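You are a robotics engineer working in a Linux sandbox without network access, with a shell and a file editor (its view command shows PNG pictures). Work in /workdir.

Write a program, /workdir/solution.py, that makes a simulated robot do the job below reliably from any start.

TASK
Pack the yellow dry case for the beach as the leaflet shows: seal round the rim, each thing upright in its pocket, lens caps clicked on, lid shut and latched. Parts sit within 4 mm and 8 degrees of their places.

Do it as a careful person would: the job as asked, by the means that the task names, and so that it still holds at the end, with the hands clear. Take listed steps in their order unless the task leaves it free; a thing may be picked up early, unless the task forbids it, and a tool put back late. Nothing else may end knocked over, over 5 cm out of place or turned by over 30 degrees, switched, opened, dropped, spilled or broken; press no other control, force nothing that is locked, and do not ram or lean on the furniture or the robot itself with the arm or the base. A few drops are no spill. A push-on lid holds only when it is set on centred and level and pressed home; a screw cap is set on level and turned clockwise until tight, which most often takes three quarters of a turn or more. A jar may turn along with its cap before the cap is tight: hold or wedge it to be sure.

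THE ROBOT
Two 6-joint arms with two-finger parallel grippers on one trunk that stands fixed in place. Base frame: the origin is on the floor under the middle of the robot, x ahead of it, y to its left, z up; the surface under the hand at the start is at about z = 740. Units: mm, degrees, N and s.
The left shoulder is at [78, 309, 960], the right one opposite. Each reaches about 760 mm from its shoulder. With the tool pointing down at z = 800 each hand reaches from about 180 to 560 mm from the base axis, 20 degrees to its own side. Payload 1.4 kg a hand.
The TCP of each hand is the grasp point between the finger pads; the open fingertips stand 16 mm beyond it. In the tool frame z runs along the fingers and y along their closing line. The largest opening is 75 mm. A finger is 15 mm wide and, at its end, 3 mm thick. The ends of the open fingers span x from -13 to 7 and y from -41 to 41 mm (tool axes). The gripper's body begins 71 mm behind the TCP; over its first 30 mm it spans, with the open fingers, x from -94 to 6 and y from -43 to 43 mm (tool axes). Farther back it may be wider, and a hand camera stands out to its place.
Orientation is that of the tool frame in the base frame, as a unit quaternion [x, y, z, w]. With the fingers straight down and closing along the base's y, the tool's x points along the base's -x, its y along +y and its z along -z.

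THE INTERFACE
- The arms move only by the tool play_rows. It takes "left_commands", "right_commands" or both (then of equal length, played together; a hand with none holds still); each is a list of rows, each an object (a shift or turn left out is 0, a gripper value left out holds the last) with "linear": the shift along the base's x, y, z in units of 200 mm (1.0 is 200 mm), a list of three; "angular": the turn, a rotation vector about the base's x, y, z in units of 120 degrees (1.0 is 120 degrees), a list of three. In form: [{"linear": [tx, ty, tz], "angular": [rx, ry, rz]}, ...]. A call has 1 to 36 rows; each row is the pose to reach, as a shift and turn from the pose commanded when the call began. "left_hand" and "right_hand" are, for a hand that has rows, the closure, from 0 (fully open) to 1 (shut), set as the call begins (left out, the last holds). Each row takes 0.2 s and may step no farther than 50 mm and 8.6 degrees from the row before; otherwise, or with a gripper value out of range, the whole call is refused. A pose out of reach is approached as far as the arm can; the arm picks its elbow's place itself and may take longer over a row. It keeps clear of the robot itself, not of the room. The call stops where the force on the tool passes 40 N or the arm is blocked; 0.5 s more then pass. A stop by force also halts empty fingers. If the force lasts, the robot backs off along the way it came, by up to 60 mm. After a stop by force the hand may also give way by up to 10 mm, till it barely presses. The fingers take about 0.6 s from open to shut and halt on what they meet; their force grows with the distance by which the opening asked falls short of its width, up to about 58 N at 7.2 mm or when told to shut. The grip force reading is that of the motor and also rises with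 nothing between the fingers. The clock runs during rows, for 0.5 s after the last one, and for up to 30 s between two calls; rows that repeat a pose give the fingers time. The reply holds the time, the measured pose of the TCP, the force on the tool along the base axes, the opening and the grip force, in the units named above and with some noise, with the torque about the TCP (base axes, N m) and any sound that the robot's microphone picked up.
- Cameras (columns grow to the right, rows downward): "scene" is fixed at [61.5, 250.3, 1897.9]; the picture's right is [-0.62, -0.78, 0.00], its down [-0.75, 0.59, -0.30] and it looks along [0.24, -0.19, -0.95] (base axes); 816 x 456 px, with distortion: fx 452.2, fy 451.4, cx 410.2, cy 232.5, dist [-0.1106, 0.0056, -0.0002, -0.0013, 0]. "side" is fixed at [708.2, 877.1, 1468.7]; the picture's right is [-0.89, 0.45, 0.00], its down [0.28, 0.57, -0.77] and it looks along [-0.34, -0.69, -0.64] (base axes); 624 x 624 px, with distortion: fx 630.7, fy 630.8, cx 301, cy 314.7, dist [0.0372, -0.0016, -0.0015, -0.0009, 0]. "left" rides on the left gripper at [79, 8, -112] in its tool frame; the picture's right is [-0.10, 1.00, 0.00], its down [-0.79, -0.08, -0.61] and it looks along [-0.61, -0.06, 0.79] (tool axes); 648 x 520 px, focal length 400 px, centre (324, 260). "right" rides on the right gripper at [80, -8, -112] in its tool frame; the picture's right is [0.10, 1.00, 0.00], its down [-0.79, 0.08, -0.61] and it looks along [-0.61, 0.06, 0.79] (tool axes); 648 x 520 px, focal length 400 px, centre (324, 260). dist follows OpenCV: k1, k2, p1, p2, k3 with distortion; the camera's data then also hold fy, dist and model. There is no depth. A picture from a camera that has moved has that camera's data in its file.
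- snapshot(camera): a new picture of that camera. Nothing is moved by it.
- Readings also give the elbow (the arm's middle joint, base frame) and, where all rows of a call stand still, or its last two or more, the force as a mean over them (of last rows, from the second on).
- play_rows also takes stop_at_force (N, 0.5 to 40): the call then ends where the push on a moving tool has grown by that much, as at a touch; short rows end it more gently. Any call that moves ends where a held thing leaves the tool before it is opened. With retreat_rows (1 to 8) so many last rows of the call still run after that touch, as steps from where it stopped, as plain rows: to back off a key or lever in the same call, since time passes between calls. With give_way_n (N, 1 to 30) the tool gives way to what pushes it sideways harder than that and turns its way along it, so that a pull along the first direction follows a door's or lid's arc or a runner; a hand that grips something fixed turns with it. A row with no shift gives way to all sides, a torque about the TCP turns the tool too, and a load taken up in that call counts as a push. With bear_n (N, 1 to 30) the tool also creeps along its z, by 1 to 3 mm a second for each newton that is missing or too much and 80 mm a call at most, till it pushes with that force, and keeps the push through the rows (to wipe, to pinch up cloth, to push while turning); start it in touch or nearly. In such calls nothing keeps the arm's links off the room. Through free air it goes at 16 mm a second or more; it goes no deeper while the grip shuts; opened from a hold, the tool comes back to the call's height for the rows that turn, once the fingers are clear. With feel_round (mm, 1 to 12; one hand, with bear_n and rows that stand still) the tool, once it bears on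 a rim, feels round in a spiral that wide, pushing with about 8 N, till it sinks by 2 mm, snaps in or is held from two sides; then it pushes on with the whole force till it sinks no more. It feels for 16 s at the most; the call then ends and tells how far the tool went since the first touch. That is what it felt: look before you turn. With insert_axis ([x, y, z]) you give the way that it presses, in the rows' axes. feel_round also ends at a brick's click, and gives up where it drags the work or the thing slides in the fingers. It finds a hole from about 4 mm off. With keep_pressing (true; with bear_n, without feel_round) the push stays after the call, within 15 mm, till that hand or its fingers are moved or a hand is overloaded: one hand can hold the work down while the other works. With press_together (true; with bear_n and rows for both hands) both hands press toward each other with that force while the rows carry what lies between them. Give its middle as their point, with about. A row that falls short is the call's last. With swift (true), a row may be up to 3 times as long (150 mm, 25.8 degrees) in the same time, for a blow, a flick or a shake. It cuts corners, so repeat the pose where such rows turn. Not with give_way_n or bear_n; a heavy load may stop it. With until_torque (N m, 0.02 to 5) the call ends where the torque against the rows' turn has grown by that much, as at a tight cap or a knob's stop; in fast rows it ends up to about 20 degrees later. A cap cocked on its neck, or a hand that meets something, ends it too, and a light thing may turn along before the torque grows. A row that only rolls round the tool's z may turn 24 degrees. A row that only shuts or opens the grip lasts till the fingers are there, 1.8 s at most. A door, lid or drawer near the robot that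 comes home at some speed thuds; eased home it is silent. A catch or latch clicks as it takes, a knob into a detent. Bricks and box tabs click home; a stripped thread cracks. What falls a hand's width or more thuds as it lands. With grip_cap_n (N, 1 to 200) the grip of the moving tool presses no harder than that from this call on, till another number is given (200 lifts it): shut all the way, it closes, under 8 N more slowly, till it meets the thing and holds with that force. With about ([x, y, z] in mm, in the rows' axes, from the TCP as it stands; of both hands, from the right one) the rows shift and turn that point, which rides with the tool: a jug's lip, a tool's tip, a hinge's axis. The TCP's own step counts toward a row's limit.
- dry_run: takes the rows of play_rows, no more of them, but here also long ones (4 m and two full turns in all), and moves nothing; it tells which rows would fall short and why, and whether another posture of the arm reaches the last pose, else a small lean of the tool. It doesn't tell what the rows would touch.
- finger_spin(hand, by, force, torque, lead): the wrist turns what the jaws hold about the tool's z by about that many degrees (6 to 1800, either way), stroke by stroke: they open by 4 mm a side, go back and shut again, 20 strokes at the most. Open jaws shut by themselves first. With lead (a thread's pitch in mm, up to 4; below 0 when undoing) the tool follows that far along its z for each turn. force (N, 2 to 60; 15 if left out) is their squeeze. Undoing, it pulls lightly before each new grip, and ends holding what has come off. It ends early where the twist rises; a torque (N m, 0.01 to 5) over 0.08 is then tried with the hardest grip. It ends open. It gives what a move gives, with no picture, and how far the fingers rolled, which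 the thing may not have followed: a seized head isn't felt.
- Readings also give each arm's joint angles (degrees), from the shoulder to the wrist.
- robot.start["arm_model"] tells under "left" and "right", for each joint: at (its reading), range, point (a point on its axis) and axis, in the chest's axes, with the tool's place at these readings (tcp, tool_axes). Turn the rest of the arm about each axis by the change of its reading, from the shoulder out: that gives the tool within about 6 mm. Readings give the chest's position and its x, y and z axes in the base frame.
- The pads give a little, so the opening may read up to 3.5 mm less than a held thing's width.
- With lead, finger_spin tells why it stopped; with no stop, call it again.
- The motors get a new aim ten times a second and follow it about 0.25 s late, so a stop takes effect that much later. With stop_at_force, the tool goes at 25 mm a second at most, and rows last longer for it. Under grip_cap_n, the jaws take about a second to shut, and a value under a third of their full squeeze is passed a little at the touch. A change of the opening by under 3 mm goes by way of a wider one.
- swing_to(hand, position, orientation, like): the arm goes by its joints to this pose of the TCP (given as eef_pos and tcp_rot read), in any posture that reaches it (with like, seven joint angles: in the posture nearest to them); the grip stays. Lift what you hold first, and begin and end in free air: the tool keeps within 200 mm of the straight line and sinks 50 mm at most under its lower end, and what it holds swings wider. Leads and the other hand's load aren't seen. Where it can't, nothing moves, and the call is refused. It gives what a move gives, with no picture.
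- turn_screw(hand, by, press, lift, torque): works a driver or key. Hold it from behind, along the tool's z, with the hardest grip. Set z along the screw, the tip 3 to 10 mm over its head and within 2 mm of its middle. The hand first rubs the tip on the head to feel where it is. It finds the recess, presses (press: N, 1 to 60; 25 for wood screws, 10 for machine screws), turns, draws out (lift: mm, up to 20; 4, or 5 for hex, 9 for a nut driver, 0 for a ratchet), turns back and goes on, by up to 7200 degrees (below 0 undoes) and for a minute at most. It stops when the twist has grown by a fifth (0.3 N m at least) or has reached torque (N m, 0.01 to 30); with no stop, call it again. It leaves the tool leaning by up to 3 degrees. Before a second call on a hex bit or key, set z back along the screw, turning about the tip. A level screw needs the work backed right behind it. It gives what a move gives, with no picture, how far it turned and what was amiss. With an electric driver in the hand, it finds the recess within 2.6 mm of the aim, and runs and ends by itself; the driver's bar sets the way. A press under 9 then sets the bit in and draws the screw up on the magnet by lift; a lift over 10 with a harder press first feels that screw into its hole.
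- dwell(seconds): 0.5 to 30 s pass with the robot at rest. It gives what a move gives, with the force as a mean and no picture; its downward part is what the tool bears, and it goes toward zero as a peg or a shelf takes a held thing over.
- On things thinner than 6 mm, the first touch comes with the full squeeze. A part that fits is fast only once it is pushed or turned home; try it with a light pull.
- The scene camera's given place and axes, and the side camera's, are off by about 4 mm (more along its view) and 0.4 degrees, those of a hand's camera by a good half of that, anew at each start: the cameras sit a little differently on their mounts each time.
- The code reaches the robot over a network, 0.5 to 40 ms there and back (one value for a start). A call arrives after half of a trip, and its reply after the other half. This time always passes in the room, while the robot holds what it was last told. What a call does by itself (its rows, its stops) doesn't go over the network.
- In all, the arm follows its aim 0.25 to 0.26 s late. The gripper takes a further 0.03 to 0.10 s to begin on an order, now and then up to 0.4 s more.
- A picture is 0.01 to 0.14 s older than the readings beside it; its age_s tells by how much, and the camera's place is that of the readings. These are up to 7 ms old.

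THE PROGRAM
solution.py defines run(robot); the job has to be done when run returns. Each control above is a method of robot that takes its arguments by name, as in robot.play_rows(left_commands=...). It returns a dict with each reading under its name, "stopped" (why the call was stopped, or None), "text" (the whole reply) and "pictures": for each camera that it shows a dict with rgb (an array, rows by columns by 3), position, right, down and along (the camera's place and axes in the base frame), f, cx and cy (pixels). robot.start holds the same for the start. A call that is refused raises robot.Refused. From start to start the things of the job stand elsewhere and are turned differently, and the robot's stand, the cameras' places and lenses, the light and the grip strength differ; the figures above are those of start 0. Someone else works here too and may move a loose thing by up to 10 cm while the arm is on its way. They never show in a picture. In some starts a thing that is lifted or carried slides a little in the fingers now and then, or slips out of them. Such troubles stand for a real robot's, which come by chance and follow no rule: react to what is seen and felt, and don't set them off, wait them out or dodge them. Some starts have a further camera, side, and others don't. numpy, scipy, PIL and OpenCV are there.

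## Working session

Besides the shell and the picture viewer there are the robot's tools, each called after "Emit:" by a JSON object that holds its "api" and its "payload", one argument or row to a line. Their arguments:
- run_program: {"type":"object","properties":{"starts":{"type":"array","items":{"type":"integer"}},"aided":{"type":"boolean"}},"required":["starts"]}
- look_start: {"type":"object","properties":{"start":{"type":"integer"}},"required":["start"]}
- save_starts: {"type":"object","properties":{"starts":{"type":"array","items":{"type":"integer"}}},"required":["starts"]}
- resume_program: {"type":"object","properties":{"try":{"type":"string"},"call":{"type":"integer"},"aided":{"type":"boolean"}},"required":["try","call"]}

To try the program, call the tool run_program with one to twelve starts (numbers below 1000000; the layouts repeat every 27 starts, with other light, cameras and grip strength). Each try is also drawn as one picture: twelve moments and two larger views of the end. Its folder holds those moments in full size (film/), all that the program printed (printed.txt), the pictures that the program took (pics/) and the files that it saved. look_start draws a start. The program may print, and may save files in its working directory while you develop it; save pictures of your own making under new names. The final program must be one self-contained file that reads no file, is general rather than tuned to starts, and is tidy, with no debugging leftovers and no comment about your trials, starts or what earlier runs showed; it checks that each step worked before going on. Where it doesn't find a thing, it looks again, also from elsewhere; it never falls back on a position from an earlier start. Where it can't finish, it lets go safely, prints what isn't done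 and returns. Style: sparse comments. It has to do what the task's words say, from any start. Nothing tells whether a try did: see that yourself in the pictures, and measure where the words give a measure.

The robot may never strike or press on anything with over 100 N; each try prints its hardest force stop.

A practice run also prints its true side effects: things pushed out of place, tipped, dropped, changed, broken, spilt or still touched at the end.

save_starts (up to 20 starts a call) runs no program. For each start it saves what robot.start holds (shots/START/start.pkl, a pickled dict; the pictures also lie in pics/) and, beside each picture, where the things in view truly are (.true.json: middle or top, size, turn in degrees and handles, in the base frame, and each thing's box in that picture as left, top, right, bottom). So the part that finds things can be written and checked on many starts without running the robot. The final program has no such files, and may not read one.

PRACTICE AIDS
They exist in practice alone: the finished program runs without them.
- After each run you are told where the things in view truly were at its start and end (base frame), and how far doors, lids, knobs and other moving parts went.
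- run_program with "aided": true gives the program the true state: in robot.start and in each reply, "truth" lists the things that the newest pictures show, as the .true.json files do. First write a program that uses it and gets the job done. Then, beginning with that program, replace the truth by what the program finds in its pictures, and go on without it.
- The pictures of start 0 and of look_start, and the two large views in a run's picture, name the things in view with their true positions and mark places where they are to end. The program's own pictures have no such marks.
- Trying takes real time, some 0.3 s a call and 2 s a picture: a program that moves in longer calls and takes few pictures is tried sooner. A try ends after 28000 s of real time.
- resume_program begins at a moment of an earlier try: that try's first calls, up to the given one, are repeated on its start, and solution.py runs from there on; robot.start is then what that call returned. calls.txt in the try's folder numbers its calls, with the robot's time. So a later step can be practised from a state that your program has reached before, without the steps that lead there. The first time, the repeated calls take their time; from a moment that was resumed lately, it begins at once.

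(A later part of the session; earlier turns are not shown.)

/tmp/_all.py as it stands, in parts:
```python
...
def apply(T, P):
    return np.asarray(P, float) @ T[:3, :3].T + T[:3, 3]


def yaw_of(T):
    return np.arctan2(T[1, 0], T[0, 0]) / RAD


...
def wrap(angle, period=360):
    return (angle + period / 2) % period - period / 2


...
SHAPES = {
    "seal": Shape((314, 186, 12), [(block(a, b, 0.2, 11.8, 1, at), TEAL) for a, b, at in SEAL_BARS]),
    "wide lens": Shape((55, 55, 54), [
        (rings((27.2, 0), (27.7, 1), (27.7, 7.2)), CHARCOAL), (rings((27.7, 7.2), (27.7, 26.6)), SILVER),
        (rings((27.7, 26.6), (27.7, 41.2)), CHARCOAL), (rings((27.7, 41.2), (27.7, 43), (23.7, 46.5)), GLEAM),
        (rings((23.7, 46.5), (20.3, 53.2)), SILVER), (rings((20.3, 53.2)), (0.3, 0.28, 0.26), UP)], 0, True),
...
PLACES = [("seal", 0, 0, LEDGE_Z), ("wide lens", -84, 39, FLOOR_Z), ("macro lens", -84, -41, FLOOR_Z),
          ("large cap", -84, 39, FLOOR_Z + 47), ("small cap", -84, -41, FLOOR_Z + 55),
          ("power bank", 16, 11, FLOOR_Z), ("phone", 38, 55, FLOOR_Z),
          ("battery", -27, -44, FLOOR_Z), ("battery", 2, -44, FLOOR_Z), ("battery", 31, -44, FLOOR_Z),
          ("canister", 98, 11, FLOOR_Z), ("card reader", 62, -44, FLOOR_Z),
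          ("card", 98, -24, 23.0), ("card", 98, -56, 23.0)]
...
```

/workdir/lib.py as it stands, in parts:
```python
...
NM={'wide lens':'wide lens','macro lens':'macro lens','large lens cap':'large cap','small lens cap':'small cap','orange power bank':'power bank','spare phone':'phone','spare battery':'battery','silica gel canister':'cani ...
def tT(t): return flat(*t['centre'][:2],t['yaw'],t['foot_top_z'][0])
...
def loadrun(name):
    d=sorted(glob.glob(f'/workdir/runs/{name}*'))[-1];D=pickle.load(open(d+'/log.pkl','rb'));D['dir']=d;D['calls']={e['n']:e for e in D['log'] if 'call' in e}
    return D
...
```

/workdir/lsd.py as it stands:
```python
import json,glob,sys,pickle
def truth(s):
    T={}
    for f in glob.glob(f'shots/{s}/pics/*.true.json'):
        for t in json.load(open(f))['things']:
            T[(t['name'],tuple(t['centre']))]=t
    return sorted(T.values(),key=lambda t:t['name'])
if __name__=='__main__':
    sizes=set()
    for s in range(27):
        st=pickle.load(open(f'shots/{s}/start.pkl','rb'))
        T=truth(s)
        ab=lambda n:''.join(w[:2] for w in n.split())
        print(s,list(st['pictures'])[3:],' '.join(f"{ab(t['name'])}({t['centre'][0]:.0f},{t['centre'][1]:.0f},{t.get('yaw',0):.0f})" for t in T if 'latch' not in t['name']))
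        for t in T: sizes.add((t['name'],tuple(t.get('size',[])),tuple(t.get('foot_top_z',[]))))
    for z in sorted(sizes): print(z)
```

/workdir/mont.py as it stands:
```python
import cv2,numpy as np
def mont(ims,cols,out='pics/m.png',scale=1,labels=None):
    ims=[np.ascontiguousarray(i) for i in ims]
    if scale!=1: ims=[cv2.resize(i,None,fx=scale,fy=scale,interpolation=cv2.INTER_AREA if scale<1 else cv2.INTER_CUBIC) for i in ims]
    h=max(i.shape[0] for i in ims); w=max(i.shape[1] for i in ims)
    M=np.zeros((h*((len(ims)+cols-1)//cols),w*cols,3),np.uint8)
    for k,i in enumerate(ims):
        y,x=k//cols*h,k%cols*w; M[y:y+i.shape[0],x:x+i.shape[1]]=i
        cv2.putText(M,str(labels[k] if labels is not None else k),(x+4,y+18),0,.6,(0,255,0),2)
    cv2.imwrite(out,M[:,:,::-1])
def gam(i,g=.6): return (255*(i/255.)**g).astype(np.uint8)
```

```bash
cd /workdir && cat src/b_shapes.py src/e_arm.py; cat ov.py mk2.py
```

```text
# ---------------------------------------------------------------- the things

# Colours are red, green and blue as fractions of the table's grey.
GREY, FOAM, BLACK = (1, 1, 1), (0.62, 0.63, 0.65), (0.17, 0.16, 0.15)
YELLOW, TEAL, BLUE = (1.38, 0.9, 0.14), (0.19, 0.58, 0.6), (0.44, 0.78, 1.1)
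WHITE, WOOD, PAPER = (1.6, 1.57, 1.5), (1.0, 0.75, 0.5), (1.38, 1.36, 1.22)
SILVER, GLEAM, CHARCOAL = (0.7, 0.64, 0.6), (1.3, 1.2, 1.1), (0.24, 0.22, 0.2)
POCKET_DARK, POCKET_FLOOR = (0.25, 0.27, 0.3), (0.45, 0.65, 0.78)


def block(a, b, z0, z1, r=0.0, at=(0, 0)):
    """Corner points of a box with half sides a and b, its edges rounded by r."""
    fan = np.array([d for d in itertools.product((0, 1), repeat=3) if any(d)]
                   + list(itertools.permutations((0, 0.414, 1)))) if r else np.ones((1, 3))
    corner = np.array([a, b, (z1 - z0) / 2]) - r + r * fan / norm(fan, axis=1)[:, None]
    return np.vstack([corner * s for s in itertools.product((-1, 1), repeat=3)]) + [*at, (z0 + z1) / 2]


def rings(*profile, at=(0, 0)):
    a = np.arange(60) * 6 * RAD
    return np.vstack([np.c_[at[0] + r * np.cos(a), at[1] + r * np.sin(a), z + 0 * a] for r, z in profile])


UP, FRONT, BACK = (0, 0, 1), (0, -1, 0), (0, 1, 0)


class Shape:
    """Convex parts (points, colour, the side they are seen from) in painting order.

    The turn is the one after which it looks the same; the sheen is how much paler its body looks when it lies.
    """

    def __init__(self, size, parts, turn=180, is_pale=False, sheen=0.0):
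        self.size = np.array(size, float)
        self.parts = [(p[0], np.array(p[1], float), p[2] if len(p) > 2 else None) for p in parts]
        self.turn, self.is_pale, self.sheen = turn, is_pale, sheen
        self.is_round, self.is_large = turn == 0, size[0] > 150
        self.height = self.size[2]
        self.rests = [self.resting(rot(*turn)) for turn in ((0, 0), (0, 90), (0, -90), (0, 180), (1, 90), (1, -90))]

    def resting(self, turn):
        """Its pose when it is turned so, with its middle over the origin."""
        return shift(z=abs(turn[2, :3]) @ self.size / 2) @ turn @ shift(z=-self.height / 2)

    def tumbles(self, step):
        """Its poses when it is tipped over by multiples of the step, without those that look alike."""
        angles = range(0, 1 if self.is_large else 360 if self.turn == 360 else 181, step)
        return [self.resting(rot(axis, angle)) for axis in (0, 1) for angle in angles
                if not axis or (angle % 180 and not self.is_round)]


def cap_shape(r, colour):
    return Shape((2 * r, 2 * r, 13), [
        (rings((r - 0.2, 0), (r - 0.2, 11.4), (r - 1.6, 13)), BLACK),
        (rings((r - 4.9, 13)), colour, UP), (rings((r - 7.3, 13)), BLACK, UP)], 0)


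def battery_shape():
    body, colour = block(9, 17.8, 0, 52, 2), (0.4, 0.66, 0.9)
    top = body[body[:, 2] > 51.1]
    bands = [(np.vstack([block(0, 17.2, 40.5, 50, at=(9 * s, 0)), top[top[:, 0] * s > 0]]), colour, (s, 0, 0))
             for s in (-1, 1)]
    return Shape((18, 36, 52), [(body, (0.42, 0.42, 0.43)), *bands, (top, colour, UP)], sheen=0.33)


SEAL_BARS = ([(3, 88.5, (x, 0)) for x in (-132.9, 132.9)] + [(131.5, 3, (0, y)) for y in (-89.8, 89.8)]
             + [(11.5, 8.5, (x, 0)) for x in (-145, 145)])

BARE_STAND = Shape((160, 90, 18), [(block(80.8, 45.2, 1, 18, 1.2), WOOD), *[
    (block(a, b, 18, 18, at=at), (0.45, 0.32, 0.2))
    for a, b, at in ((67.2, 5.6, (0, 25.2)), (12.7, 1.9, (-40.4, -25.2)), (12.7, 1.9, (40.4, -25.2)))]], 360)

SHAPES = {
    "seal": Shape((314, 186, 12), [(block(a, b, 0.2, 11.8, 1, at), TEAL) for a, b, at in SEAL_BARS]),
    "wide lens": Shape((55, 55, 54), [
        (rings((27.2, 0), (27.7, 1), (27.7, 7.2)), CHARCOAL), (rings((27.7, 7.2), (27.7, 26.6)), SILVER),
        (rings((27.7, 26.6), (27.7, 41.2)), CHARCOAL), (rings((27.7, 41.2), (27.7, 43), (23.7, 46.5)), GLEAM),
        (rings((23.7, 46.5), (20.3, 53.2)), SILVER), (rings((20.3, 53.2)), (0.3, 0.28, 0.26), UP)], 0, True),
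    "macro lens": Shape((47, 47, 62), [(rings((23.1, 0), (23.6, 1), (23.6, 53.7), (21, 55)), CHARCOAL),
                                       (rings((18.9, 55), (18.9, 61.3)), CHARCOAL)], 0),
    "large cap": cap_shape(27.5, WHITE),
    "small cap": cap_shape(23.5, BLUE),
    "power bank": Shape((94, 21, 58), [(block(46.8, 10.35, 0.2, 57.6, 3.6), (1.2, 0.55, 0.27))]),
    "phone": Shape((132, 9, 66), [(block(65.8, 4.45, 0.1, 65.7, 2.7), (0.4, 0.58, 0.63)),
                                  (block(63, 0, 2.5, 63.2, at=(0, -4.6)), (0.22, 0.17, 0.12), FRONT)], 360),
    "battery": battery_shape(),
    "canister": Shape((24, 24, 46), [(rings((11.5, 0), (12, 0.6), (12, 45.2), (11.5, 45.8)), (1.0, 0.95, 0.88)),
                                     (rings((11.7, 45.6)), WHITE, UP)], 0, True, 0.45),
    "card reader": Shape((13, 26, 46), [(block(6.45, 12.85, 0.1, 45.9, 3), (0.92, 0.31, 0.32))]),
    "card": Shape((24, 2.2, 32), [(block(11.8, 1.1, 0, 32.2, 0.5), (0.3, 0.38, 0.66)),
                                  (block(9.8, 0, 2.2, 8, at=(0, 1)), (0.8, 0.65, 0.45), BACK),
                                  (block(10, 0, 9, 30, at=(0, -1)), (0.9, 0.85, 0.8), FRONT)], 360),
    "stand": Shape((160, 90, 18), [
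        BARE_STAND.parts[0], (block(65, 4, 18, 69, at=(0, 25)), (0.28, 0.28, 0.25)),
        (block(65, 4, 69, 71, at=(0, 25)), (0.4, 0.58, 0.63))], 360),
}

LOOK_ALIKES = ("wide lens", "macro lens", "large cap", "small cap")

# Half sides of the patch that has marks on the top of these things and none underneath.
TOP_MARKS = {"power bank": (15, 5), "canister": (7.2, 7.2), "card reader": (3.4, 8)}

LIP, LIP_OUTER, BODY = (125, 82), (129, 86), (137, 94)
LIP_Z, FOAM_Z, LEDGE_Z, FLOOR_Z = 51.2, 36.0, 35.8, 12.0
HINGE, LID_TOP, LID_OPEN, LID_UPRIGHT = (0, 101, 48), 90, 122, 88
LATCH_X, LATCH_Y, LATCH_Z, LATCH_OPEN = 68, -100.5, 22, 65
STAND_FLOOR_Z, CAP_DEPTH = 6, 7
STAND_SLOTS = [("phone", 0, 25), ("card", -40, -25), ("card", 40, -25)]

# In the leaflet's order: what goes where in the case, and the height of its foot.
PLACES = [("seal", 0, 0, LEDGE_Z), ("wide lens", -84, 39, FLOOR_Z), ("macro lens", -84, -41, FLOOR_Z),
          ("large cap", -84, 39, FLOOR_Z + 47), ("small cap", -84, -41, FLOOR_Z + 55),
          ("power bank", 16, 11, FLOOR_Z), ("phone", 38, 55, FLOOR_Z),
          ("battery", -27, -44, FLOOR_Z), ("battery", 2, -44, FLOOR_Z), ("battery", 31, -44, FLOOR_Z),
          ("canister", 98, 11, FLOOR_Z), ("card reader", 62, -44, FLOOR_Z),
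          ("card", 98, -24, 23.0), ("card", 98, -56, 23.0)]
POCKETS = [place for place in PLACES[1:] if "cap" not in place[0]]
DEPTHS = {name: CAP_DEPTH if "cap" in name else 2 if name == "seal" else FOAM_Z - z for name, _, _, z in PLACES}


def lid_frame(angle):
    return shift(*HINGE) @ rot(0, -angle) @ inv(shift(*HINGE))


def latch_frame(side, angle):
    return shift(side * LATCH_X, LATCH_Y, LATCH_Z) @ rot(0, angle)


LID = Shape((270, 184, 9), [
    (block(22, 9.5, 48, 56, at=(0, -101)), YELLOW),
    *[(block(15, 4, 48, 54, at=(side * LATCH_X, -96)), YELLOW) for side in (-1, 1)],
    *[(block(a - 0.5, b - 0.5, 48, 57, at=at), YELLOW) for a, b, at in SEAL_BARS[:4]]])
CASE = Shape((274, 188, LIP_Z), [
    *[(apply(lid_frame(LID_OPEN), points), YELLOW) for points, _, _ in LID.parts],
    *[(apply(latch_frame(side, LATCH_OPEN), block(15, 2, 0, 54, at=(0, -5))), BLACK) for side in (-1, 1)],
    (block(*BODY, 6, LEDGE_Z), YELLOW), (block(*LIP_OUTER, LEDGE_Z, LIP_Z), YELLOW),
    (block(LIP[0] - 2, LIP[1] - 2, 44, 44), (0.48, 0.5, 0.54))], 360)
LEAFLET_LEAN = rot(0, -30)
LEAFLET_PRINT = [(-72, 285, 128, 8), (-152, 112, 20, 16), (-51, 128, 47, 29), (42, 128, 38, 31), (143, 128, 40, 31),
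                 *[(x, z, a, b) for x in (-152, -51, 51, 152) for z, a, b in ((45, 40, 28), (203, 20, 16))]]
LEAFLET = Shape((424, 150, 0), [
    (apply(LEAFLET_LEAN, block(212, 0, 0, 298)), PAPER),
    *[(apply(LEAFLET_LEAN, block(a, 0, z - b, z + b, at=(x, 0))), (0.68, 0.63, 0.54))
      for x, z, a, b in LEAFLET_PRINT]], 360)


# ---------------------------------------------------------------- moving

class Setback(Exception):
    """A step did not work out."""


def sag_torques(hand, q):
    """Rough gravity torques (N m) on the three pitch joints."""
    top, elbow, fore, wrist, tcp = links(hand, q)
    masses = [(1.3, elbow[:3, 3]), (0.9, fore[:3, 3]), (0.4, apply(wrist, (-50, 0, 0))), (0.9, apply(tcp, (-44, 0, -115)))]
    out = np.array([np.cos(q[0] * RAD), np.sin(q[0] * RAD), 0])
    return np.array([sum(0.00981 * m * (p - T[:3, 3]) @ out for m, p in masses[i:])
                     for i, T in enumerate((top, elbow, fore))])


class Arm:
    """One arm. Poses going in and out are true ones; the calibrated joint errors are allowed for here."""

    def __init__(self, robot, hand, state):
        self.robot, self.hand, self.state = robot, hand, state
        self.mount = nominal_mount(hand)
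        self.errors = np.array([0, 0.3, 0.3, 0, 0, 0, 0.0, 0.14, 0.2])
        self.command = self.read
        self.asked = self.opening
        self.clicks = 0

    @property
    def read(self):
        T = shift(*self.state[self.hand + "_eef_pos"])
        T[:3, :3] = Rotation.from_quat(self.state[self.hand + "_tcp_rot"]).as_matrix()
        return T

    @property
    def opening(self):
        return self.state[self.hand + "_grip_width"]

    @property
    def force(self):
        return np.array(self.state[self.hand + "_wrist_force"])

    @property
    def pose(self):
        return self.true(self.read)

    def bias(self, q, errors):
        return errors[:6] + np.r_[0, errors[6:] * sag_torques(self.hand, q), 0, 0]

    def true(self, read, errors=None):
        q = ik(self.hand, read)
        return fk(self.hand, q + self.bias(q, self.errors if errors is None else errors))

    def motor_angles(self, q):
        return q - self.bias(q - self.bias(q, self.errors), self.errors)

    def aim(self, T):
        q = self.motor_angles(ik(self.hand, T))
        q += max(STRAIGHTEST_ELBOW - q[2], 0) * np.array([0, -0.5, 1, -0.5, 0, 0])
        return fk(self.hand, np.clip(q, JOINT_LOW + 0.5, JOINT_HIGH - 0.5))

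    def slack(self, T):
        q = ik(self.hand, T)
        usual = self.errors[:6] + np.r_[0, self.errors[6:] * [10, 5.7, 0.4], 0, 0]
        return slack(q - usual)

    def play(self, aims, opening=None, **options):
        """Runs through commanded poses; gives why the robot stopped, if it did."""
        if opening is not None:
            self.asked = float(np.clip(opening, 0, 75))
            options[self.hand + "_hand"] = 1 - self.asked / 75
        for first in range(0, len(aims), 36):
            part = aims[first:first + 36]
            steps = [gap(self.command, T) for T in part]
            rows = [{"linear": (s[:3] / 200).tolist(), "angular": (s[3:] / 120).tolist()} for s in steps]
            try:
                reply = self.robot.play_rows(**{self.hand + "_commands": rows}, **options)
            except self.robot.Refused as refusal:
                raise Setback("a move of the %s arm was refused: %s" % (self.hand, refusal)) from None
            self.state.update(reply)
            self.command = part[-1]
            self.clicks += any(sound in str(reply.get("heard")) for sound in ("click", "snap"))
            if reply["stopped"] or "out of reach" in reply["text"]:
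                self.state.update(self.robot.dwell(seconds=0.6))
                self.command = self.read
                return reply["stopped"] or "out of reach"
        return None

    def line(self, aim, pace, hold=1):
        step = gap(self.command, aim)
        n = int(max(norm(step[:3]) / pace, norm(step[3:]) / min(pace, 6))) + 1
        return [nudged(self.command, step * k / n) for k in range(1, n + 1)] + [aim] * hold

    def move(self, T, pace=15, opening=None, hold=1, **options):
        """Straight to a pose, at so many mm a row."""
        return self.play(self.line(self.aim(T), pace, hold), opening, **options)

    def creep(self, step, pace=3.0, hold=1, **options):
        """Shifts and turns the command as it stands, so that it keeps its lead over the arm."""
        goal = nudged(self.true(self.command), np.r_[step, np.zeros(6 - len(step))])
        return self.move(goal, pace, hold=hold, **options)

    def sway(self, step, radius, rows, twist=0.0):
        """Creeps by the step while it circles, which lets a part find its way in."""
        start, aims = self.true(self.command), []
        for k in range(1, rows + 1):
            circle = [radius * np.cos(k), radius * np.sin(k), 0, 0, 0, twist * np.sin(0.62 * k)]
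            aims.append(self.aim(nudged(start, np.r_[step, np.zeros(6 - len(step))] * k / rows
                                        + np.multiply(circle, min(k / 4, (rows - k) / 5, 1)))))
        return self.play(aims + aims[-1:])

    def relax(self):
        """Takes most of the push out of the arm."""
        self.creep(gap(self.command, self.read) * 0.8, 5, hold=0)

    def settle(self, T, tolerance=0.4, tries=4):
        """Takes up what friction and load leave between the command and the arm."""
        for attempt in range(tries):
            miss = gap(self.pose, T)
            if norm(miss[:3]) < tolerance and norm(miss[3:]) < 0.6 * tolerance:
                break
            lead = gap(self.read, self.command)[:3] + miss[:3]
            if attempt and norm(lead - (0, 0, 2.5)) > 8:
                break
            self.creep(miss * (0.8 if attempt else 1), 5, hold=4)

    def retreat(self, T, solids, opening, load=None, distance=HOVER):
        """The end of the roomiest straight way out from T."""
        usual = UP - T[:3, 2]
        ways = np.array([usual / norm(usual) + d for d in itertools.product((0, -0.5, 0.5), repeat=3)] + [-T[:3, 2], UP])
        ways /= norm(ways, axis=1)[:, None]
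        poses = np.array([[shift(*way * distance * part) @ T for part in (0.12, 0.3, 0.6, 1)] for way in ways])
        room = arm_clearance(self.hand, ik(self.hand, poses.reshape(-1, 4, 4)), opening, solids, load).reshape(-1, 4)
        merit = (np.minimum(room, (4, 5, 8, 14)) + 4 * np.minimum(room, 0) + 5 * np.minimum(self.slack(poses), 3)).sum(1)
        return poses[(merit + 8 * ways @ ways[0]).argmax(), -1]

    def grip(self, opening, rows=4, **options):
        return self.play([self.command] * rows, opening, **options)

    def travel(self, T, solids, opening=None, load=None, pace=40):
        self.sync()
        width = self.opening if opening is None else max(opening, self.opening)
        way = route(self.hand, ik(self.hand, self.true(self.command)), ik(self.hand, T),
                    lambda q: arm_clearance(self.hand, q, width, solids, load))
        if way is None:
            raise Setback("no clear way for the %s arm" % self.hand)
        aims = [fk(self.hand, self.motor_angles(q)) for a, b in zip(way, way[1:])
                for q in [*joint_steps(self.hand, a, b, pace)[1:], b]]
        stopped = self.play(aims, opening)
        if stopped:
            raise Setback("the %s arm was stopped on its way: %s" % (self.hand, stopped))
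        self.sync()

    def sync(self):
        """In free air the arm is where it is told to be; a stop may have left the two apart."""
        if norm(gap(self.command, self.read)[:3]) > 5:
            self.command = self.read

    def look(self):
        picture = self.robot.snapshot(camera=self.hand)["pictures"][self.hand]
        return self.view_of(picture)

    def view_of(self, picture):
        read = camera_pose(picture) @ inv(nominal_mount(self.hand))
        view = View(picture, self.true(read) @ self.mount, self.mount, self.opening)
        view.read = read
        return view
from lib import *
# true offset at the first 'over' of each insertion
def near(tr,name,p):
    c=[t for t in tr if NM.get(t['name'])==name]
    return min(c,key=lambda t:norm(np.subtract(t['centre'],p))) if c else None
def overs(run,every=False):
    D=loadrun(run);cur=None;first=True;case=None
    for e in D['log']:
        for t in e.get('reply',{}).get('truth',[]):
            if t['name']=='dry case': case=tT(t)
        if e.get('call')=='play_rows': hand='left' if 'left_commands' in e['args'] else 'right'
        if e.get('tag')=='plan': cur=e;first=True
        if e.get('tag')=='over' and (first or every) and cur['name']!='seal':
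            first=False;r=state_at(D,e['n']);T=shift(*r[hand+'_eef_pos']);T[:3,:3]=Rotation.from_quat(r[hand+'_tcp_rot']).as_matrix()
            t=near(r['truth'],cur['name'],T[:3,3])
            if t is None or norm(np.subtract(t['centre'],T[:3,3]))>90: continue
            pl=min((p for p in PLACES if p[0]==cur['name']),key=lambda p:norm(apply(case,p[1:])[:2]-t['centre'][:2]))
            d=np.subtract(t['centre'],apply(case,(pl[1],pl[2],pl[3]+DEPTHS[pl[0]]+SHAPES[pl[0]].height/2)))
            y=T[:3,1]*[1,1,0];y/=norm(y);x=np.cross(y,UP)
            nx=[f for f in D['log'] if f.get('tag')=='plan' and f['n']>e['n']];end=nx[0]['n'] if nx else 1e9
            tries=len([f for f in D['log'] if f.get('tag')=='down' and e['n']<=f['n']<=end])
            yield dict(D=D,n=e['n'],name=cur['name'],hand=hand,tilt=np.degrees(np.arcsin(T[:3,2]@x)),along=d@x,across=d@y,dz=d[2]-e['off'][2],ttilt=t['tilt'],dyaw=wrap(t['yaw']-yaw_of(case),180)*(not SHAPES[pl[0]].is_round),tries=tries,passes=cur.get('passes',0),off=e['off'])
if __name__=='__main__':
    R=[]
    for a in sys.argv[1:]:
        for d in sorted(glob.glob(f'runs/{a}*')): R+=[dict(o,run=d[5:].replace('_start',':')) for o in overs(d[5:])]
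    for nm in dict.fromkeys(p[0] for p in PLACES[1:]):
        O=[o for o in R if o['name']==nm];A=np.array([[o['along'],o['across'],o['dz'],o['ttilt'],o['dyaw']] for o in O])
        print(nm,len(O),'mean',A.mean(0).round(1),'sd',A.std(0).round(1))
        for o in O:
            if o['tries']>1 or abs(o['along'])>2.5: print(f"    {o['run']} n{o['n']} {o['hand'][0]} tilt{o['tilt']:.0f} p{o['passes']} along {o['along']:.1f} across {o['across']:.1f} dz {o['dz']:.1f} lean {o['ttilt']} yaw {o['dyaw']:.0f} tries {o['tries']}")
from mk import *
# usage: mk2.py size cols run:tag:n[:f] ...
ims=[];L=[];C={}
for a in sys.argv[3:]:
    r,s,tag,n,*f=a.split(':');k=f'{r}_start{s}';D=C.get(k) or C.setdefault(k,pickle.load(open(f'runs/{k}/log.pkl','rb')))
    D['dir']='runs/'+k;D['calls']={e['n']:e for e in D['log'] if 'call' in e}
    e=next((e for e in D['log'] if e.get('tag','').startswith(tag) and e['n']>=int(n)),None) if tag else dict(n=int(n))
    ims.append(marks(D,e,int(sys.argv[1]),pad=45,full=bool(f)));L.append(f"{s} {tag} {e['n']}")
mont(ims,int(sys.argv[2]),labels=L)
```

```bash
cd /workdir && cat lib.py; sed -n '/^4[0-9][0-9] \|^5[0-4][0-9] /p' runs/027_start24/o.txt | cut -c1-170 | head -90
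```

```text
import glob,pickle,time,sys,json
_src=''.join(open(f).read() for f in sorted(glob.glob('/workdir/src/*.py')))
open('/tmp/_all.py','w').write(_src)
exec(compile(_src,'/tmp/_all.py','exec'))
from mont import *
from lsd import truth
np.set_printoptions(precision=2,suppress=True,linewidth=170)
NM={'wide lens':'wide lens','macro lens':'macro lens','large lens cap':'large cap','small lens cap':'small cap','orange power bank':'power bank','spare phone':'phone','spare battery':'battery','silica gel canister':'canister','pocket card reader':'card reader','camera card':'card','case seal':'seal','dry case':'case','slotted block':'stand'}
def tT(t): return flat(*t['centre'][:2],t['yaw'],t['foot_top_z'][0])
def shot(s): return pickle.load(open(f'/workdir/shots/{s}/start.pkl','rb'))
def drawfit(f,k=0,size=330,pad=14):
    v=f.sources[k][0];ss=[s for s in f.sights(f.step) if s.view is v]
    if not ss: return cv2.resize(gam(v.picture['rgb']),(size,size))
    s=ss[0];o,w=s.measure(3);lo,hi=s.uv.min(0)-pad,s.uv.max(0)+pad;z=size/(hi-lo).max();c=(lo+hi)/2
    A=np.array([[-z,0,size/2+z*c[0]],[0,-z,size/2+z*c[1]]]);im=cv2.warpAffine(gam(v.picture['rgb'],.65),A,(size,size),flags=cv2.INTER_CUBIC)
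    for u,e,ww in zip(s.uv@A[:,:2].T+A[:,2],o,w): cv2.circle(im,tuple((u*8).round().astype(int)),6,(0,255,0) if abs(e)<.8 and ww>.3 else (255,0,0),-1,cv2.LINE_AA,3)
    return im
def loadrun(name):
    d=sorted(glob.glob(f'/workdir/runs/{name}*'))[-1];D=pickle.load(open(d+'/log.pkl','rb'));D['dir']=d;D['calls']={e['n']:e for e in D['log'] if 'call' in e}
    return D
def getpic(D,n):
    if 'files' not in D:
        F=sorted((f for f in glob.glob(D['dir']+'/pics/*.png') if not f.split('/')[-1].startswith('000_')),key=lambda f:int(f.split('/')[-1].split('_')[0]))
        N=[k for k,e in D['calls'].items() if e.get('reply',{}).get('pictures')];D['files']=dict(zip(N[::-1],F[::-1]))
    c,p=list(D['calls'][n]['reply']['pictures'].items())[0]
    return dict(p,rgb=cv2.imread(D['files'][n])[:,:,::-1].copy())
class Replay:
    """feeds recorded replies back in order"""
    class Refused(Exception): pass
    class End(BaseException): pass
    def __init__(s,D,upto=10**9): s.D=D;s.start=D['start'];s.n=0;s.upto=upto;s.log=[]
    def note(s,*a,**k): pass
    def __getattr__(s,name):
        def f(**k):
            s.n+=1;e=s.D['calls'].get(s.n)
            if e is None or s.n>s.upto or e['call']!=name: raise s.End(s.n,name)
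            r=dict(e['reply'])
            if r.get('pictures'): r['pictures']={list(r['pictures'])[0]:getpic(s.D,s.n)}
            return r
        return f
def state_at(D,n):
    while n>0 and 'left_eef_pos' not in D['calls'][n].get('reply',{}): n-=1
    return D['calls'][n]['reply'] if n else D['start']
def snaps(D): return [(n,e['args']['camera']) for n,e in D['calls'].items() if e['call']=='snapshot']
def NOTE(*a,**k): pass
def restore(D,n=10**9):
    d=[e for e in D['log'] if e.get('world') and e['n']<=n][-1]['world'];w=World(Replay(D))
    for k,v in d.items():
        if k not in('robot','scene','state','arms','loose'): setattr(w,k,v)
    for a,x in zip(w.arms,d['arms']): vars(a).update(x)
    w.loose=[Thing(*t) for t in d['loose']]
    return w
def viewat(D,w,n):
    w.state.update(state_at(D,n));a=w.arms[D['calls'][n]['args']['camera']=='right'];return a,a.view_of(getpic(D,n))
401 home off=[-1. 0.1 -12. -0.1 0.5 0.1] lead=[-0.3 -1.4 -6.2 -0.6 -0. -0.2]
405 case d=[0.3 1.4 0.6 -0. 0.1 -0. ] q=0.92/149
405 inspect name=card qs=[0. 53.3 88.5] high=14.8 q=0.89/21
407 case d=[-0.4 0.4 2.2 0.2 0.1 0.2] q=0.97/133
407 inspect name=card qs=[56.9 56.6 91.5] high=14.3 q=0.91/23
409 plan name=card hand=left cost=0.5 passes=0 tilt=20
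411 spot name=card radius=0 merit=1.2 q=0.65/36
413 changes at=[] odds=[]
415 case d=[-0.2 1.3 1.3 -0.1 0. 0.1] q=0.80/192
415 spot name=card radius=125 merit=0
415 guess name=card merits=[148.4 134.2 134.1 117.1 112.8]
417 case d=[1.6 0.6 0.9 -0.1 -0.2 -0.3] q=0.73/194
417 fallen name=card merits=[253.2 247.6 247.9 210.1 195.4] at=[492.7 43.1 784.7] up=[-0.2 -0.1 -1. ] bedded=False
419 plan name=card hand=right cost=2.4 passes=0 tilt=20
421 slot d=[-0.5 -1.3 -0.8 0.7 -0.2 -0.7] q=0.82/203
421 spot name=card q=0.55/14
424 at grip miss=[-0.2 -0.2 0.4 -0. -0.1 -0. ]
425 gripped width=1.1 slid=[-0.1 -0. -0.4 -0. -0. -0. ] force=52.9
428 held name=card kept=0.0 slid=0.0 d=[0. 0. 0. 0. 0. 0.] wide=[0. 0. 0.] q=0.00/0
430 held name=card kept=0.0 slid=0.0 d=[1.1 -0.2 0.6 0. 0.6 -0. ] wide=[0. 0. 0.] q=0.94/20
430 case d=[0.5 0.6 -0.6 -0.1 0.1 -0. ] q=0.91/153
433 held name=card kept=0.0 slid=0.0 d=[1.1 -0.2 0.6 0. 0.5 -0. ] wide=[0. 0. 0.] q=0.94/23
433 case d=[-0.8 -0.3 -0.3 -0.2 0.1 0.1] q=0.91/142
436 over off=[-1. -0.2 2.1 -0.3 0.2 0.1] lead=[0.3 -0. -1.6 0.1 -0. -0.4]
437 down feels=False off=[-2.4 -1.5 -1.3 -0.6 0.9 0.2] lead=[1.5 -1. -7.7 -0.5 -0.4 -0.4]
441 over off=[0.1 -0.3 1.7 0.1 -0.1 -0.2] lead=[1.7 0.3 1. 0.4 -0.2 -0.3]
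442 TEXT the right tool went since the first touch: [-1.4, -2.4, 0.7]
442 down feels=True off=[3. -0.1 -1.2 1.9 4.5 0.4] lead=[0. 0. 0. -0. -0. 0.]
446 held name=card kept=0.0 slid=0.0 d=[0. 0. 0. 0. 0. 0.] wide=[0. 0. 0.] q=0.00/0
446 case d=[-1.7 -0.5 0.2 -0.1 0.1 0.2] q=0.91/153
449 held name=card kept=0.0 slid=0.0 d=[0. 0. 0. 0. 0. 0.] wide=[0. 0. 0.] q=0.00/0
449 case d=[-1.2 -0.4 -0.3 -0.2 0.1 0.1] q=0.90/139
452 over off=[-2.9 -0.7 1.3 0.1 0.1 -0.3] lead=[1.3 2.1 2.5 0.5 -0.1 0.3]
453 down feels=False off=[-5.6 -0.8 -1.1 -0.1 0.8 0.1] lead=[1.4 -0.2 -4.6 -0.2 -0.3 -0.1]
457 over off=[-3.2 -0.7 2.4 0. -0.2 0.2] lead=[0.7 1.5 1.2 0.6 -0.3 -0. ]
458 TEXT the right tool went since the first touch: [0.0, -0.2, -0.5]
458 down feels=True off=[-4.9 -1.1 -2. 0.1 1.4 -0.2] lead=[0. 0. 0. 0. 0. -0.]
462 held name=card kept=0.0 slid=0.0 d=[0. 0. 0. 0. 0. 0.] wide=[0. 0. 0.] q=0.00/0
462 case d=[1.2 1.6 0.4 0. 0.1 -0.1] q=0.90/152
465 held name=card kept=0.0 slid=0.0 d=[0. 0. 0. 0. 0. 0.] wide=[0. 0. 0.] q=0.00/0
465 case d=[-0.3 0.2 -0.2 -0.2 0.1 -0. ] q=0.90/141
468 over off=[2.4 -0.1 1.7 0. 0.1 -0. ] lead=[-0.3 1.2 4.5 1.1 -0. 0.1]
469 down feels=False off=[1.2 -1.4 -0.6 -0.1 0.7 -0.1] lead=[1. 0.5 -2.7 0.5 -0.2 0.2]
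473 over off=[2.7 -0.8 2.6 -0.1 -0.4 0.2] lead=[0.8 1.6 1.9 1.1 -0.4 0.1]
474 TEXT the right tool went since the first touch: [0.3, -0.4, 0.2]
474 down feels=True off=[4.3 0.7 -1.4 -0.6 3.2 0.7] lead=[0. 0. 0. 0. 0. 0.]
478 held name=card kept=0.0 slid=0.0 d=[0. 0. 0. 0. 0. 0.] wide=[0. 0. 0.] q=0.00/0
478 case d=[0.6 1.1 0.5 -0. 0.1 -0.1] q=0.92/152
481 held name=card kept=0.0 slid=0.0 d=[0. 0. 0. 0. 0. 0.] wide=[0. 0. 0.] q=0.00/0
481 case d=[0.2 0.4 -0.5 -0.1 0.1 -0. ] q=0.90/141
483 over off=[-1. -1.5 4.6 0. -0.1 0. ] lead=[-4.7 2.6 -2.7 0.8 1.1 0.5]
484 down feels=False off=[-2.8 -1.9 -0.7 -0.2 0.7 0.3] lead=[-4.4 1.2 -6.9 0. 0.8 0.3]
488 over off=[-0.8 -2.5 2.9 0. 0.1 0. ] lead=[2.2 0.8 -0.6 -0.3 -0.3 -0. ]
489 TEXT the right tool went since the first touch: [0.2, -1.8, -0.1]
489 down feels=True off=[1.1 0.8 -1.3 -0. 3.1 0.1] lead=[0. 0. 0. 0. -0. 0.]
493 held name=card kept=0.0 slid=0.0 d=[0. 0. 0. 0. 0. 0.] wide=[0. 0. 0.] q=0.00/0
493 case d=[9.2 -1. 1.2 -0. 0.1 0.4] q=0.89/131
493 case moved r=[9.2 -1. 1.2 -0. 0.1 0.4]
496 held name=card kept=0.0 slid=0.0 d=[0. 0. 0. 0. 0. 0.] wide=[0. 0. 0.] q=0.00/0
496 case d=[-1.2 -1.3 -0.7 -0.2 0.1 0.1] q=0.91/144
499 over off=[-1.1 1.8 3.7 -0.1 0. -0. ] lead=[0.1 -0.3 -4.3 -0.6 0.4 -0. ]
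500 down feels=False off=[-4. 2.5 -0.1 -0. 1. 0.2] lead=[-0.5 -2.6 -10. -1.6 0.4 -0.1]
502 over off=[-0.6 1.5 3.2 -0. -0.2 -0. ] lead=[0.5 -1.1 -3.7 -0.9 -0. -0.1]
503 TEXT the right tool went since the first touch: [0.0, -0.6, 0.6]
503 down feels=True off=[0.5 4.2 -0.5 1.5 3.4 0.5] lead=[0. 0. 0. 0. -0. -0.]
507 held name=card kept=0.0 slid=0.0 d=[0. 0. 0. 0. 0. 0.] wide=[0. 0. 0.] q=0.00/0
507 case d=[0.1 -0.4 -0.3 -0.1 0.1 0. ] q=0.90/152
510 held name=card kept=0.0 slid=0.0 d=[0. 0. 0. 0. 0. 0.] wide=[0. 0. 0.] q=0.00/0
510 case d=[-0.1 -0.1 -0.5 -0.1 0.1 -0. ] q=0.90/141
513 over off=[-6.6 0.5 2.1 0.1 -0.1 -0.2] lead=[-2.2 -1.8 -1.9 -0.6 0.2 -0. ]
514 down feels=False off=[-7.1 0.4 -0.6 -0.1 0.5 -0.2] lead=[-2.3 -2. -8.7 -1.1 -0.1 0. ]
517 over off=[-6.2 1.1 3.8 0.2 0.2 -0. ] lead=[-3.7 -2.7 -2.7 -1. 0.5 0.2]
518 TEXT the right tool went since the first touch: [-0.4, -3.3, -0.6]
518 down feels=True off=[-1.7 1.2 -1.8 1.1 2.2 0.2] lead=[0. 0. 0. 0. -0. 0.]
522 held name=card kept=0.0 slid=0.0 d=[0. 0. 0. 0. 0. 0.] wide=[0. 0. 0.] q=0.00/0
522 case d=[0.5 0. 0.3 -0.1 0.1 -0. ] q=0.91/157
525 held name=card kept=0.0 slid=0.0 d=[0. 0. 0. 0. 0. 0.] wide=[0. 0. 0.] q=0.00/0
525 case d=[-0.6 -0.2 -0.4 -0.1 0.1 -0. ] q=0.91/144
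528 over off=[5.5 0.9 4.1 0.1 0.1 0. ] lead=[-3.8 -1.6 -2.3 -0.3 0.9 0. ]
529 down feels=False off=[4.1 0.3 -0.2 -0. 0.8 0.2] lead=[-3.4 -2.5 -7.5 -1. 0.6 -0.2]
533 over off=[5.7 0.2 3.5 0.1 -0. 0. ] lead=[-3.4 -0.7 -2.8 -0.3 0.8 0.1]
534 TEXT the right tool went since the first touch: [-1.4, 0.2, 0.5]
534 down feels=True off=[7. 1.3 -0.9 1.6 4.2 0.6] lead=[0. 0. 0. 0. 0. 0.]
535 SETBACK why=the card does not go in
547 ck 
549 plan name=card hand=right cost=1.9 passes=0 tilt=20
```

```bash
cd /workdir && cat > tr.py <<'E'
from lib import *
# tr.py RUN name n0 n1 : the true track of a thing, in the case frame
D=loadrun(sys.argv[1]);nm=sys.argv[2];last=None;case=None
for n,e in D['calls'].items():
    tr=e.get('reply',{}).get('truth',[])
    for t in tr:
        if t['name']=='dry case': case=tT(t)
    if int(sys.argv[3])<=n<=int(sys.argv[4]):
        s=[(np.round(apply(inv(case),t['centre']) if len(sys.argv)<6 else t['centre'],0).tolist(),round(float(wrap(t['yaw']-yaw_of(case)*(len(sys.argv)<6),360))),round(t['tilt'])) for t in tr if NM.get(t['name'])==nm]
        if s!=last and s: print(n,e['call'][:4],*s);last=s
E
python3 - 027_start24 card 380 420 < tr.py; sed -n '/^3[89][0-9] \|^40[0-5] /p' runs/027_start24/o.txt | cut -c1-170; python3 - 330 4 027:24:held:392 027:24:inspect:405 027:24:inspect:407 027:24:spot:411 < mk2.py
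```

```text
380 play ([304.0, -20.0, 22.0], -5, 0) ([384.0, -27.0, 22.0], -5, 0)
388 play ([304.0, -21.0, 22.0], -6, 0) ([384.0, -29.0, 23.0], -5, 2)
389 play ([304.0, -21.0, 22.0], -6, 0) ([384.0, -29.0, 40.0], -5, 1)
390 play ([304.0, -21.0, 22.0], -6, 0) ([387.0, -28.0, 75.0], -5, 1)
392 play ([304.0, -21.0, 22.0], -6, 0) ([99.0, -25.0, 74.0], 0, 1)
394 play ([304.0, -21.0, 22.0], -6, 0) ([96.0, -24.0, 57.0], 0, 1)
396 play ([304.0, -21.0, 22.0], -6, 0) ([97.0, -25.0, 54.0], 0, 1)
397 play ([304.0, -21.0, 22.0], -6, 0) ([96.0, -25.0, 52.0], 0, 0)
399 play ([304.0, -21.0, 22.0], -6, 0) ([97.0, -25.0, 44.0], 0, 1)
400 play ([304.0, -21.0, 22.0], -6, 0) ([97.0, -25.0, 39.0], 0, 1)
401 play ([304.0, -21.0, 22.0], -6, 0) ([96.0, -24.0, 39.0], 0, 0)
381 plan name=card hand=right cost=0.9 passes=0 tilt=15
383 slot d=[-1.7 -1.2 0.7 -1.1 0.2 -0.1] q=0.89/241
383 spot name=card q=0.68/15
387 at grip miss=[0.9 -0.4 1.5 -0.3 -0.3 -0. ]
388 gripped width=1.1 slid=[-0.2 0. -1.6 -0. -0.3 -0. ] force=53.0
391 held name=card kept=0.0 slid=0.0 d=[0. 0. 0. 0. 0. 0.] wide=[0. 0. 0.] q=0.00/0
393 held name=card kept=0.62 slid=0.0 d=[1. -0.3 0.7 -0.2 0.2 -0.1] wide=[0. 0. 0.] q=0.97/26
393 case d=[-3.1 -1.1 -0.5 -0.2 0.1 0.4] q=0.91/154
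395 held name=card kept=0.62 slid=0.0 d=[1.1 -0.3 0.8 -0.2 0.1 -0.1] wide=[0. 0. 0.] q=0.97/39
395 case d=[-1.7 0.3 -0.3 -0.1 0.1 0.2] q=0.91/136
398 over off=[-0.6 -0.1 2.4 0.1 0.3 -0. ] lead=[0.1 -1.1 0.3 -0.3 0.2 -0.1]
399 down feels=False off=[0.4 0.6 -5.6 -0. 0.1 -0. ] lead=[-0.8 -0.3 -1.2 -0.2 0.1 -0.2]
401 home off=[-1. 0.1 -12. -0.1 0.5 0.1] lead=[-0.3 -1.4 -6.2 -0.6 -0. -0.2]
405 case d=[0.3 1.4 0.6 -0. 0.1 -0. ] q=0.92/149
405 inspect name=card qs=[0. 53.3 88.5] high=14.8 q=0.89/21
```

View /workdir/pics/m.png

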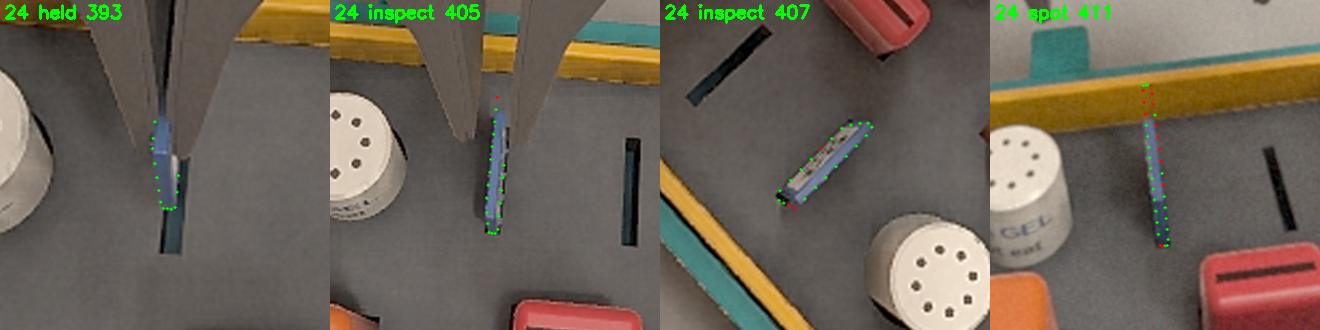

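```bash
cd /workdir && cat > ins.py <<'E'
from lib import *
R=[]
for d in sorted(glob.glob('runs/0[12]*')):
    try: D=loadrun(d[5:])
    except Exception: continue
    case=None;tr={}
    for e in D['log']:
        for t in e.get('reply',{}).get('truth',[]):
            if t['name']=='dry case': case=tT(t)
        if e.get('reply',{}).get('truth'): last=e['reply']['truth']
        if e.get('tag')=='inspect' and e['name']!='seal' and 'qs' in e:
            nm=e['name'];c=[t for t in last if NM.get(t['name'])==nm]
            if not c: continue
            est=e['T'][:3,3]
            t=min(c,key=lambda t:norm(np.subtract(t['centre'][:2],est[:2])))
            p=apply(inv(case),t['centre']);pl=min((q for q in PLACES if q[0]==nm),key=lambda q:norm(p[:2]-q[1:3]))
            off=p-(pl[1],pl[2],pl[3]+SHAPES[nm].height/2)
            R.append((d[5:],e['n'],nm,e['qs'].round(),e['high'],off.round(),t['tilt']))
print(len(R))
for r in R:
    if r[4]>=10 or r[3].max()<=45 or abs(r[5]).max()>3.5 or r[6]>7: print(*r)
for nm in dict.fromkeys(r[2] for r in R):
    A=np.array([r[3] for r in R if r[2]==nm and len(r[3])==3]);O=np.array([[*r[5],r[6]] for r in R if r[2]==nm]);print(nm,len(A),np.percentile(A[:,0],[2,10,50]),np.percentile(A[:,1:].max(1)-A[:,0],[50,90,98]),np.percentile(abs(O),95,axis=0))
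E
python3 - < ins.py; grep -n "def shape_source" -A32 src/d_vision.py; grep -n "^class Fit" -A75 src/d_vision.py
```

```text
436
016_start1 409 battery [70. 75. 82.] 14.0 [-1.  1.  0.] 0
016_start4 430 card [65. 63. 79.] 18.0 [0. 0. 0.] 7
016_start4 432 card [60. 76. 96.] 16.2 [0. 0. 0.] 7
024_start19 603 card [83. 80. 68.] 0.1 [-1. -1.  0.] 175
027_start23 426 card [ 0.  0. 51.] 16.5 [ 0. -0.  0.] 7
027_start24 405 card [ 0. 53. 89.] 14.8 [-2. -0.  0.] 0
027_start24 407 card [57. 57. 91.] 14.3 [-2. -0.  0.] 0
027_start26 454 card [ 0.  0. 76.] 17.6 [-1.  1.  0.] 0
027_start26 457 card [ 0.  0. 83.] 15.1 [-1.  1.  0.] 0
027_start26 547 card [89. 90. 81.] 0.2 [1. 1. 0.] 180
wide lens 37 [55.72 58.   65.  ] [ 7.  11.4 17. ] [2.  1.2 0.  0. ]
macro lens 35 [66.08 71.   77.  ] [ 3.    5.6  10.24] [1.  1.3 0.  0. ]
large cap 35 [87.68 91.   94.  ] [0.   1.   1.32] [1.3 2.  0.  0. ]
small cap 35 [82.92 90.8  94.  ] [1.  2.  6.2] [1.3 1.  0.  0. ]
power bank 33 [78.28 81.2  88.  ] [ 9.   15.   17.72] [1.4 2.  0.  0. ]
phone 31 [80. 83. 90.] [ 3.  11.  14.4] [1. 2. 0. 2.]
battery 97 [54.92 58.6  73.  ] [11.   26.   31.16] [1. 2. 0. 0.]
canister 45 [61.88 64.   71.  ] [25.  31.6 35. ] [1. 2. 0. 0.]
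card reader 30 [86.74 91.9  95.  ] [2.   5.1  8.26] [1.55 2.   0.   0.  ]
card 58 [ 0.  55.5 81.5] [ 2.  34.6 82.3] [1.15 2.   0.   7.  ]
456:def shape_source(view, shape, solids=(), frame=None, ground=GREY):
457-    """With no ground given, any change of colour counts as an edge."""
458-    def edges(view, T):
459-        E = outline(view, shape, T, ground or GREY)
460-        if ground is None or shape.is_pale:
461-            E[:, 9:] = 0
462-        return E[view.sees(apply(T, E[:, :3]), solids)]
463-    return view, np.eye(4) if frame is None else frame, edges
464-
465-
466-def case_source(view, filled=(), solids=(), is_shut=False):
467-    def edges(view, T):
468-        eye = apply(inv(T), view.eye)
469-        E = shut_case_edges(eye) if is_shut else case_edges(eye, filled)
470-        return E[view.sees(apply(T, E[:, :3]), solids)]
471-    return view, np.eye(4), edges
472-
473-
474-def finger_source(view, opening):
475-    border = np.array([(-44.7, 1.8, -28.4), (-12.7, -0.1, 7.8), (-2.7, 0.2, 17.3),
476-                       (5.6, 2.8, 15.4), (5.9, 7.5, -11.8), (6, 17.9, -37)]) + (0.8, opening / 2, 0)
477-    rows = []
478-    for side, (k, count) in itertools.product((-1, 1), ((0, 16), (1, 9), (3, 14), (4, 20))):
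479-        a, b = border[k:k + 2] * (1, side, 1)
480-        rows += [[*(a + (b - a) * t), *(b - a) / norm(b - a), 0, side * np.sign(k - 2), 0, 0.6, 0.6, 0.6]
481-                 for t in np.linspace(0.1, 0.9, count)]
482-    return view, view.T @ inv(view.mount), lambda *_: np.array(rows)
386:class Fit:
387-    """Fits a pose to edges in one or more views.
388-
389-    Each source is (view, frame, edges); the model stands at frame @ T, and edges(view, frame @ T)
390-    gives its visible samples. T may shift and turn in the pivot's frame with the given spreads.
391-    """
392-
393-    def __init__(self, sources, T, spread, pivot=None):
394-        self.sources, self.start, self.pivot = sources, T, T if pivot is None else pivot
395-        self.basis = np.diag(np.array(spread, float))
396-        self.T, self.quality, self.count, self.step, self.information = T, 0.0, 0, np.zeros(6), np.eye(6)
397-        sights = self.sights(self.step)
398-        if sum(len(s.uv) for s in sights) < 12:
399-            return
400-        results = [self.polish(step) for step in self.explore(sights)]
401-        _, self.quality, self.count, self.step, self.information = max(results, key=lambda r: r[0])
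402-        self.T = self.pose(self.step)
403-
404-    def pose(self, step):
405-        return self.pivot @ exp6(step @ self.basis) @ inv(self.pivot) @ self.start
406-
407-    @property
408-    def covariance(self):
409-        return self.basis @ inv(self.information) @ self.basis
410-
411-    def sights(self, step):
412-        T = self.pose(step)
413-        pivot = T @ inv(self.start) @ self.pivot
414-        seen = [(view, edges(view, frame @ T), frame) for view, frame, edges in self.sources]
415-        return [Sight(view, E, frame @ T, frame @ pivot, self.basis) for view, E, frame in seen if len(E)]
416-
417-    def explore(self, sights):
418-        """Random search from coarse to fine; gives up to three different promising steps."""
419-        rng = np.random.default_rng(0)
420-        rate = np.vstack([s.rate for s in sights])
421-        metric = rate.T @ rate / len(rate)
422-        reach = np.sqrt(np.trace(metric))
423-        trials = np.vstack([np.zeros(6), rng.normal(size=(4000 if reach > 8 else 1200, 6)) * 1.15])
424-        for blur in (6.0, 4.0, 2.5, 2.5, 1.5, 1.5):
425-            if blur > max(reach / 2.5, 1.5):
426-                continue
427-            score = sum(s.support(trials, blur) for s in sights) - 0.25 * (trials ** 2).sum(1)
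428-            elite = []
429-            for step in trials[np.argsort(-score)[:150]]:
430-                if len(elite) < 8 and all((step - e) @ metric @ (step - e) > blur ** 2 for e in elite):
431-                    elite.append(step)
432-            scatter = np.linalg.cholesky(inv(metric / (0.45 * blur) ** 2 + 2 * np.eye(6)))
433-            trials = np.vstack([elite, np.repeat(elite, 150, 0) + rng.normal(size=(150 * len(elite), 6)) @ scatter.T])
434-        return elite[:3]
435-
436-    def polish(self, step):
437-        result = (-np.inf, 0.0, 0, step, np.eye(6))
438-        for reach in (6, 4, 3):
439-            sights = self.sights(step)
440-            if not sights:
441-                break
442-            rate = np.vstack([s.rate for s in sights])
443-            offset, weight = np.hstack([s.measure(reach) for s in sights])
444-            move = np.zeros(6)
445-            for scale in (0.6, 0.45, 0.3, 0.3):
446-                w = 0.7 * weight / (1 + ((offset - rate @ move) / (scale * reach)) ** 2) ** 2
447-                information = rate.T @ (rate * w[:, None]) + np.eye(6)
448-                move = np.linalg.solve(information, rate.T @ (w * offset) - step)
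449-            step = step + move
450-            agree = weight * np.exp(-0.5 * (offset - rate @ move) ** 2)
451-            result = (agree.sum() - 0.3 * len(agree) - 0.4 * step @ step, agree.sum() / max(len(agree), 20),
452-                      len(agree), step, information)
453-        return result
454-
455-
456-def shape_source(view, shape, solids=(), frame=None, ground=GREY):
457-    """With no ground given, any change of colour counts as an edge."""
458-    def edges(view, T):
459-        E = outline(view, shape, T, ground or GREY)
460-        if ground is None or shape.is_pale:
461-            E[:, 9:] = 0
```

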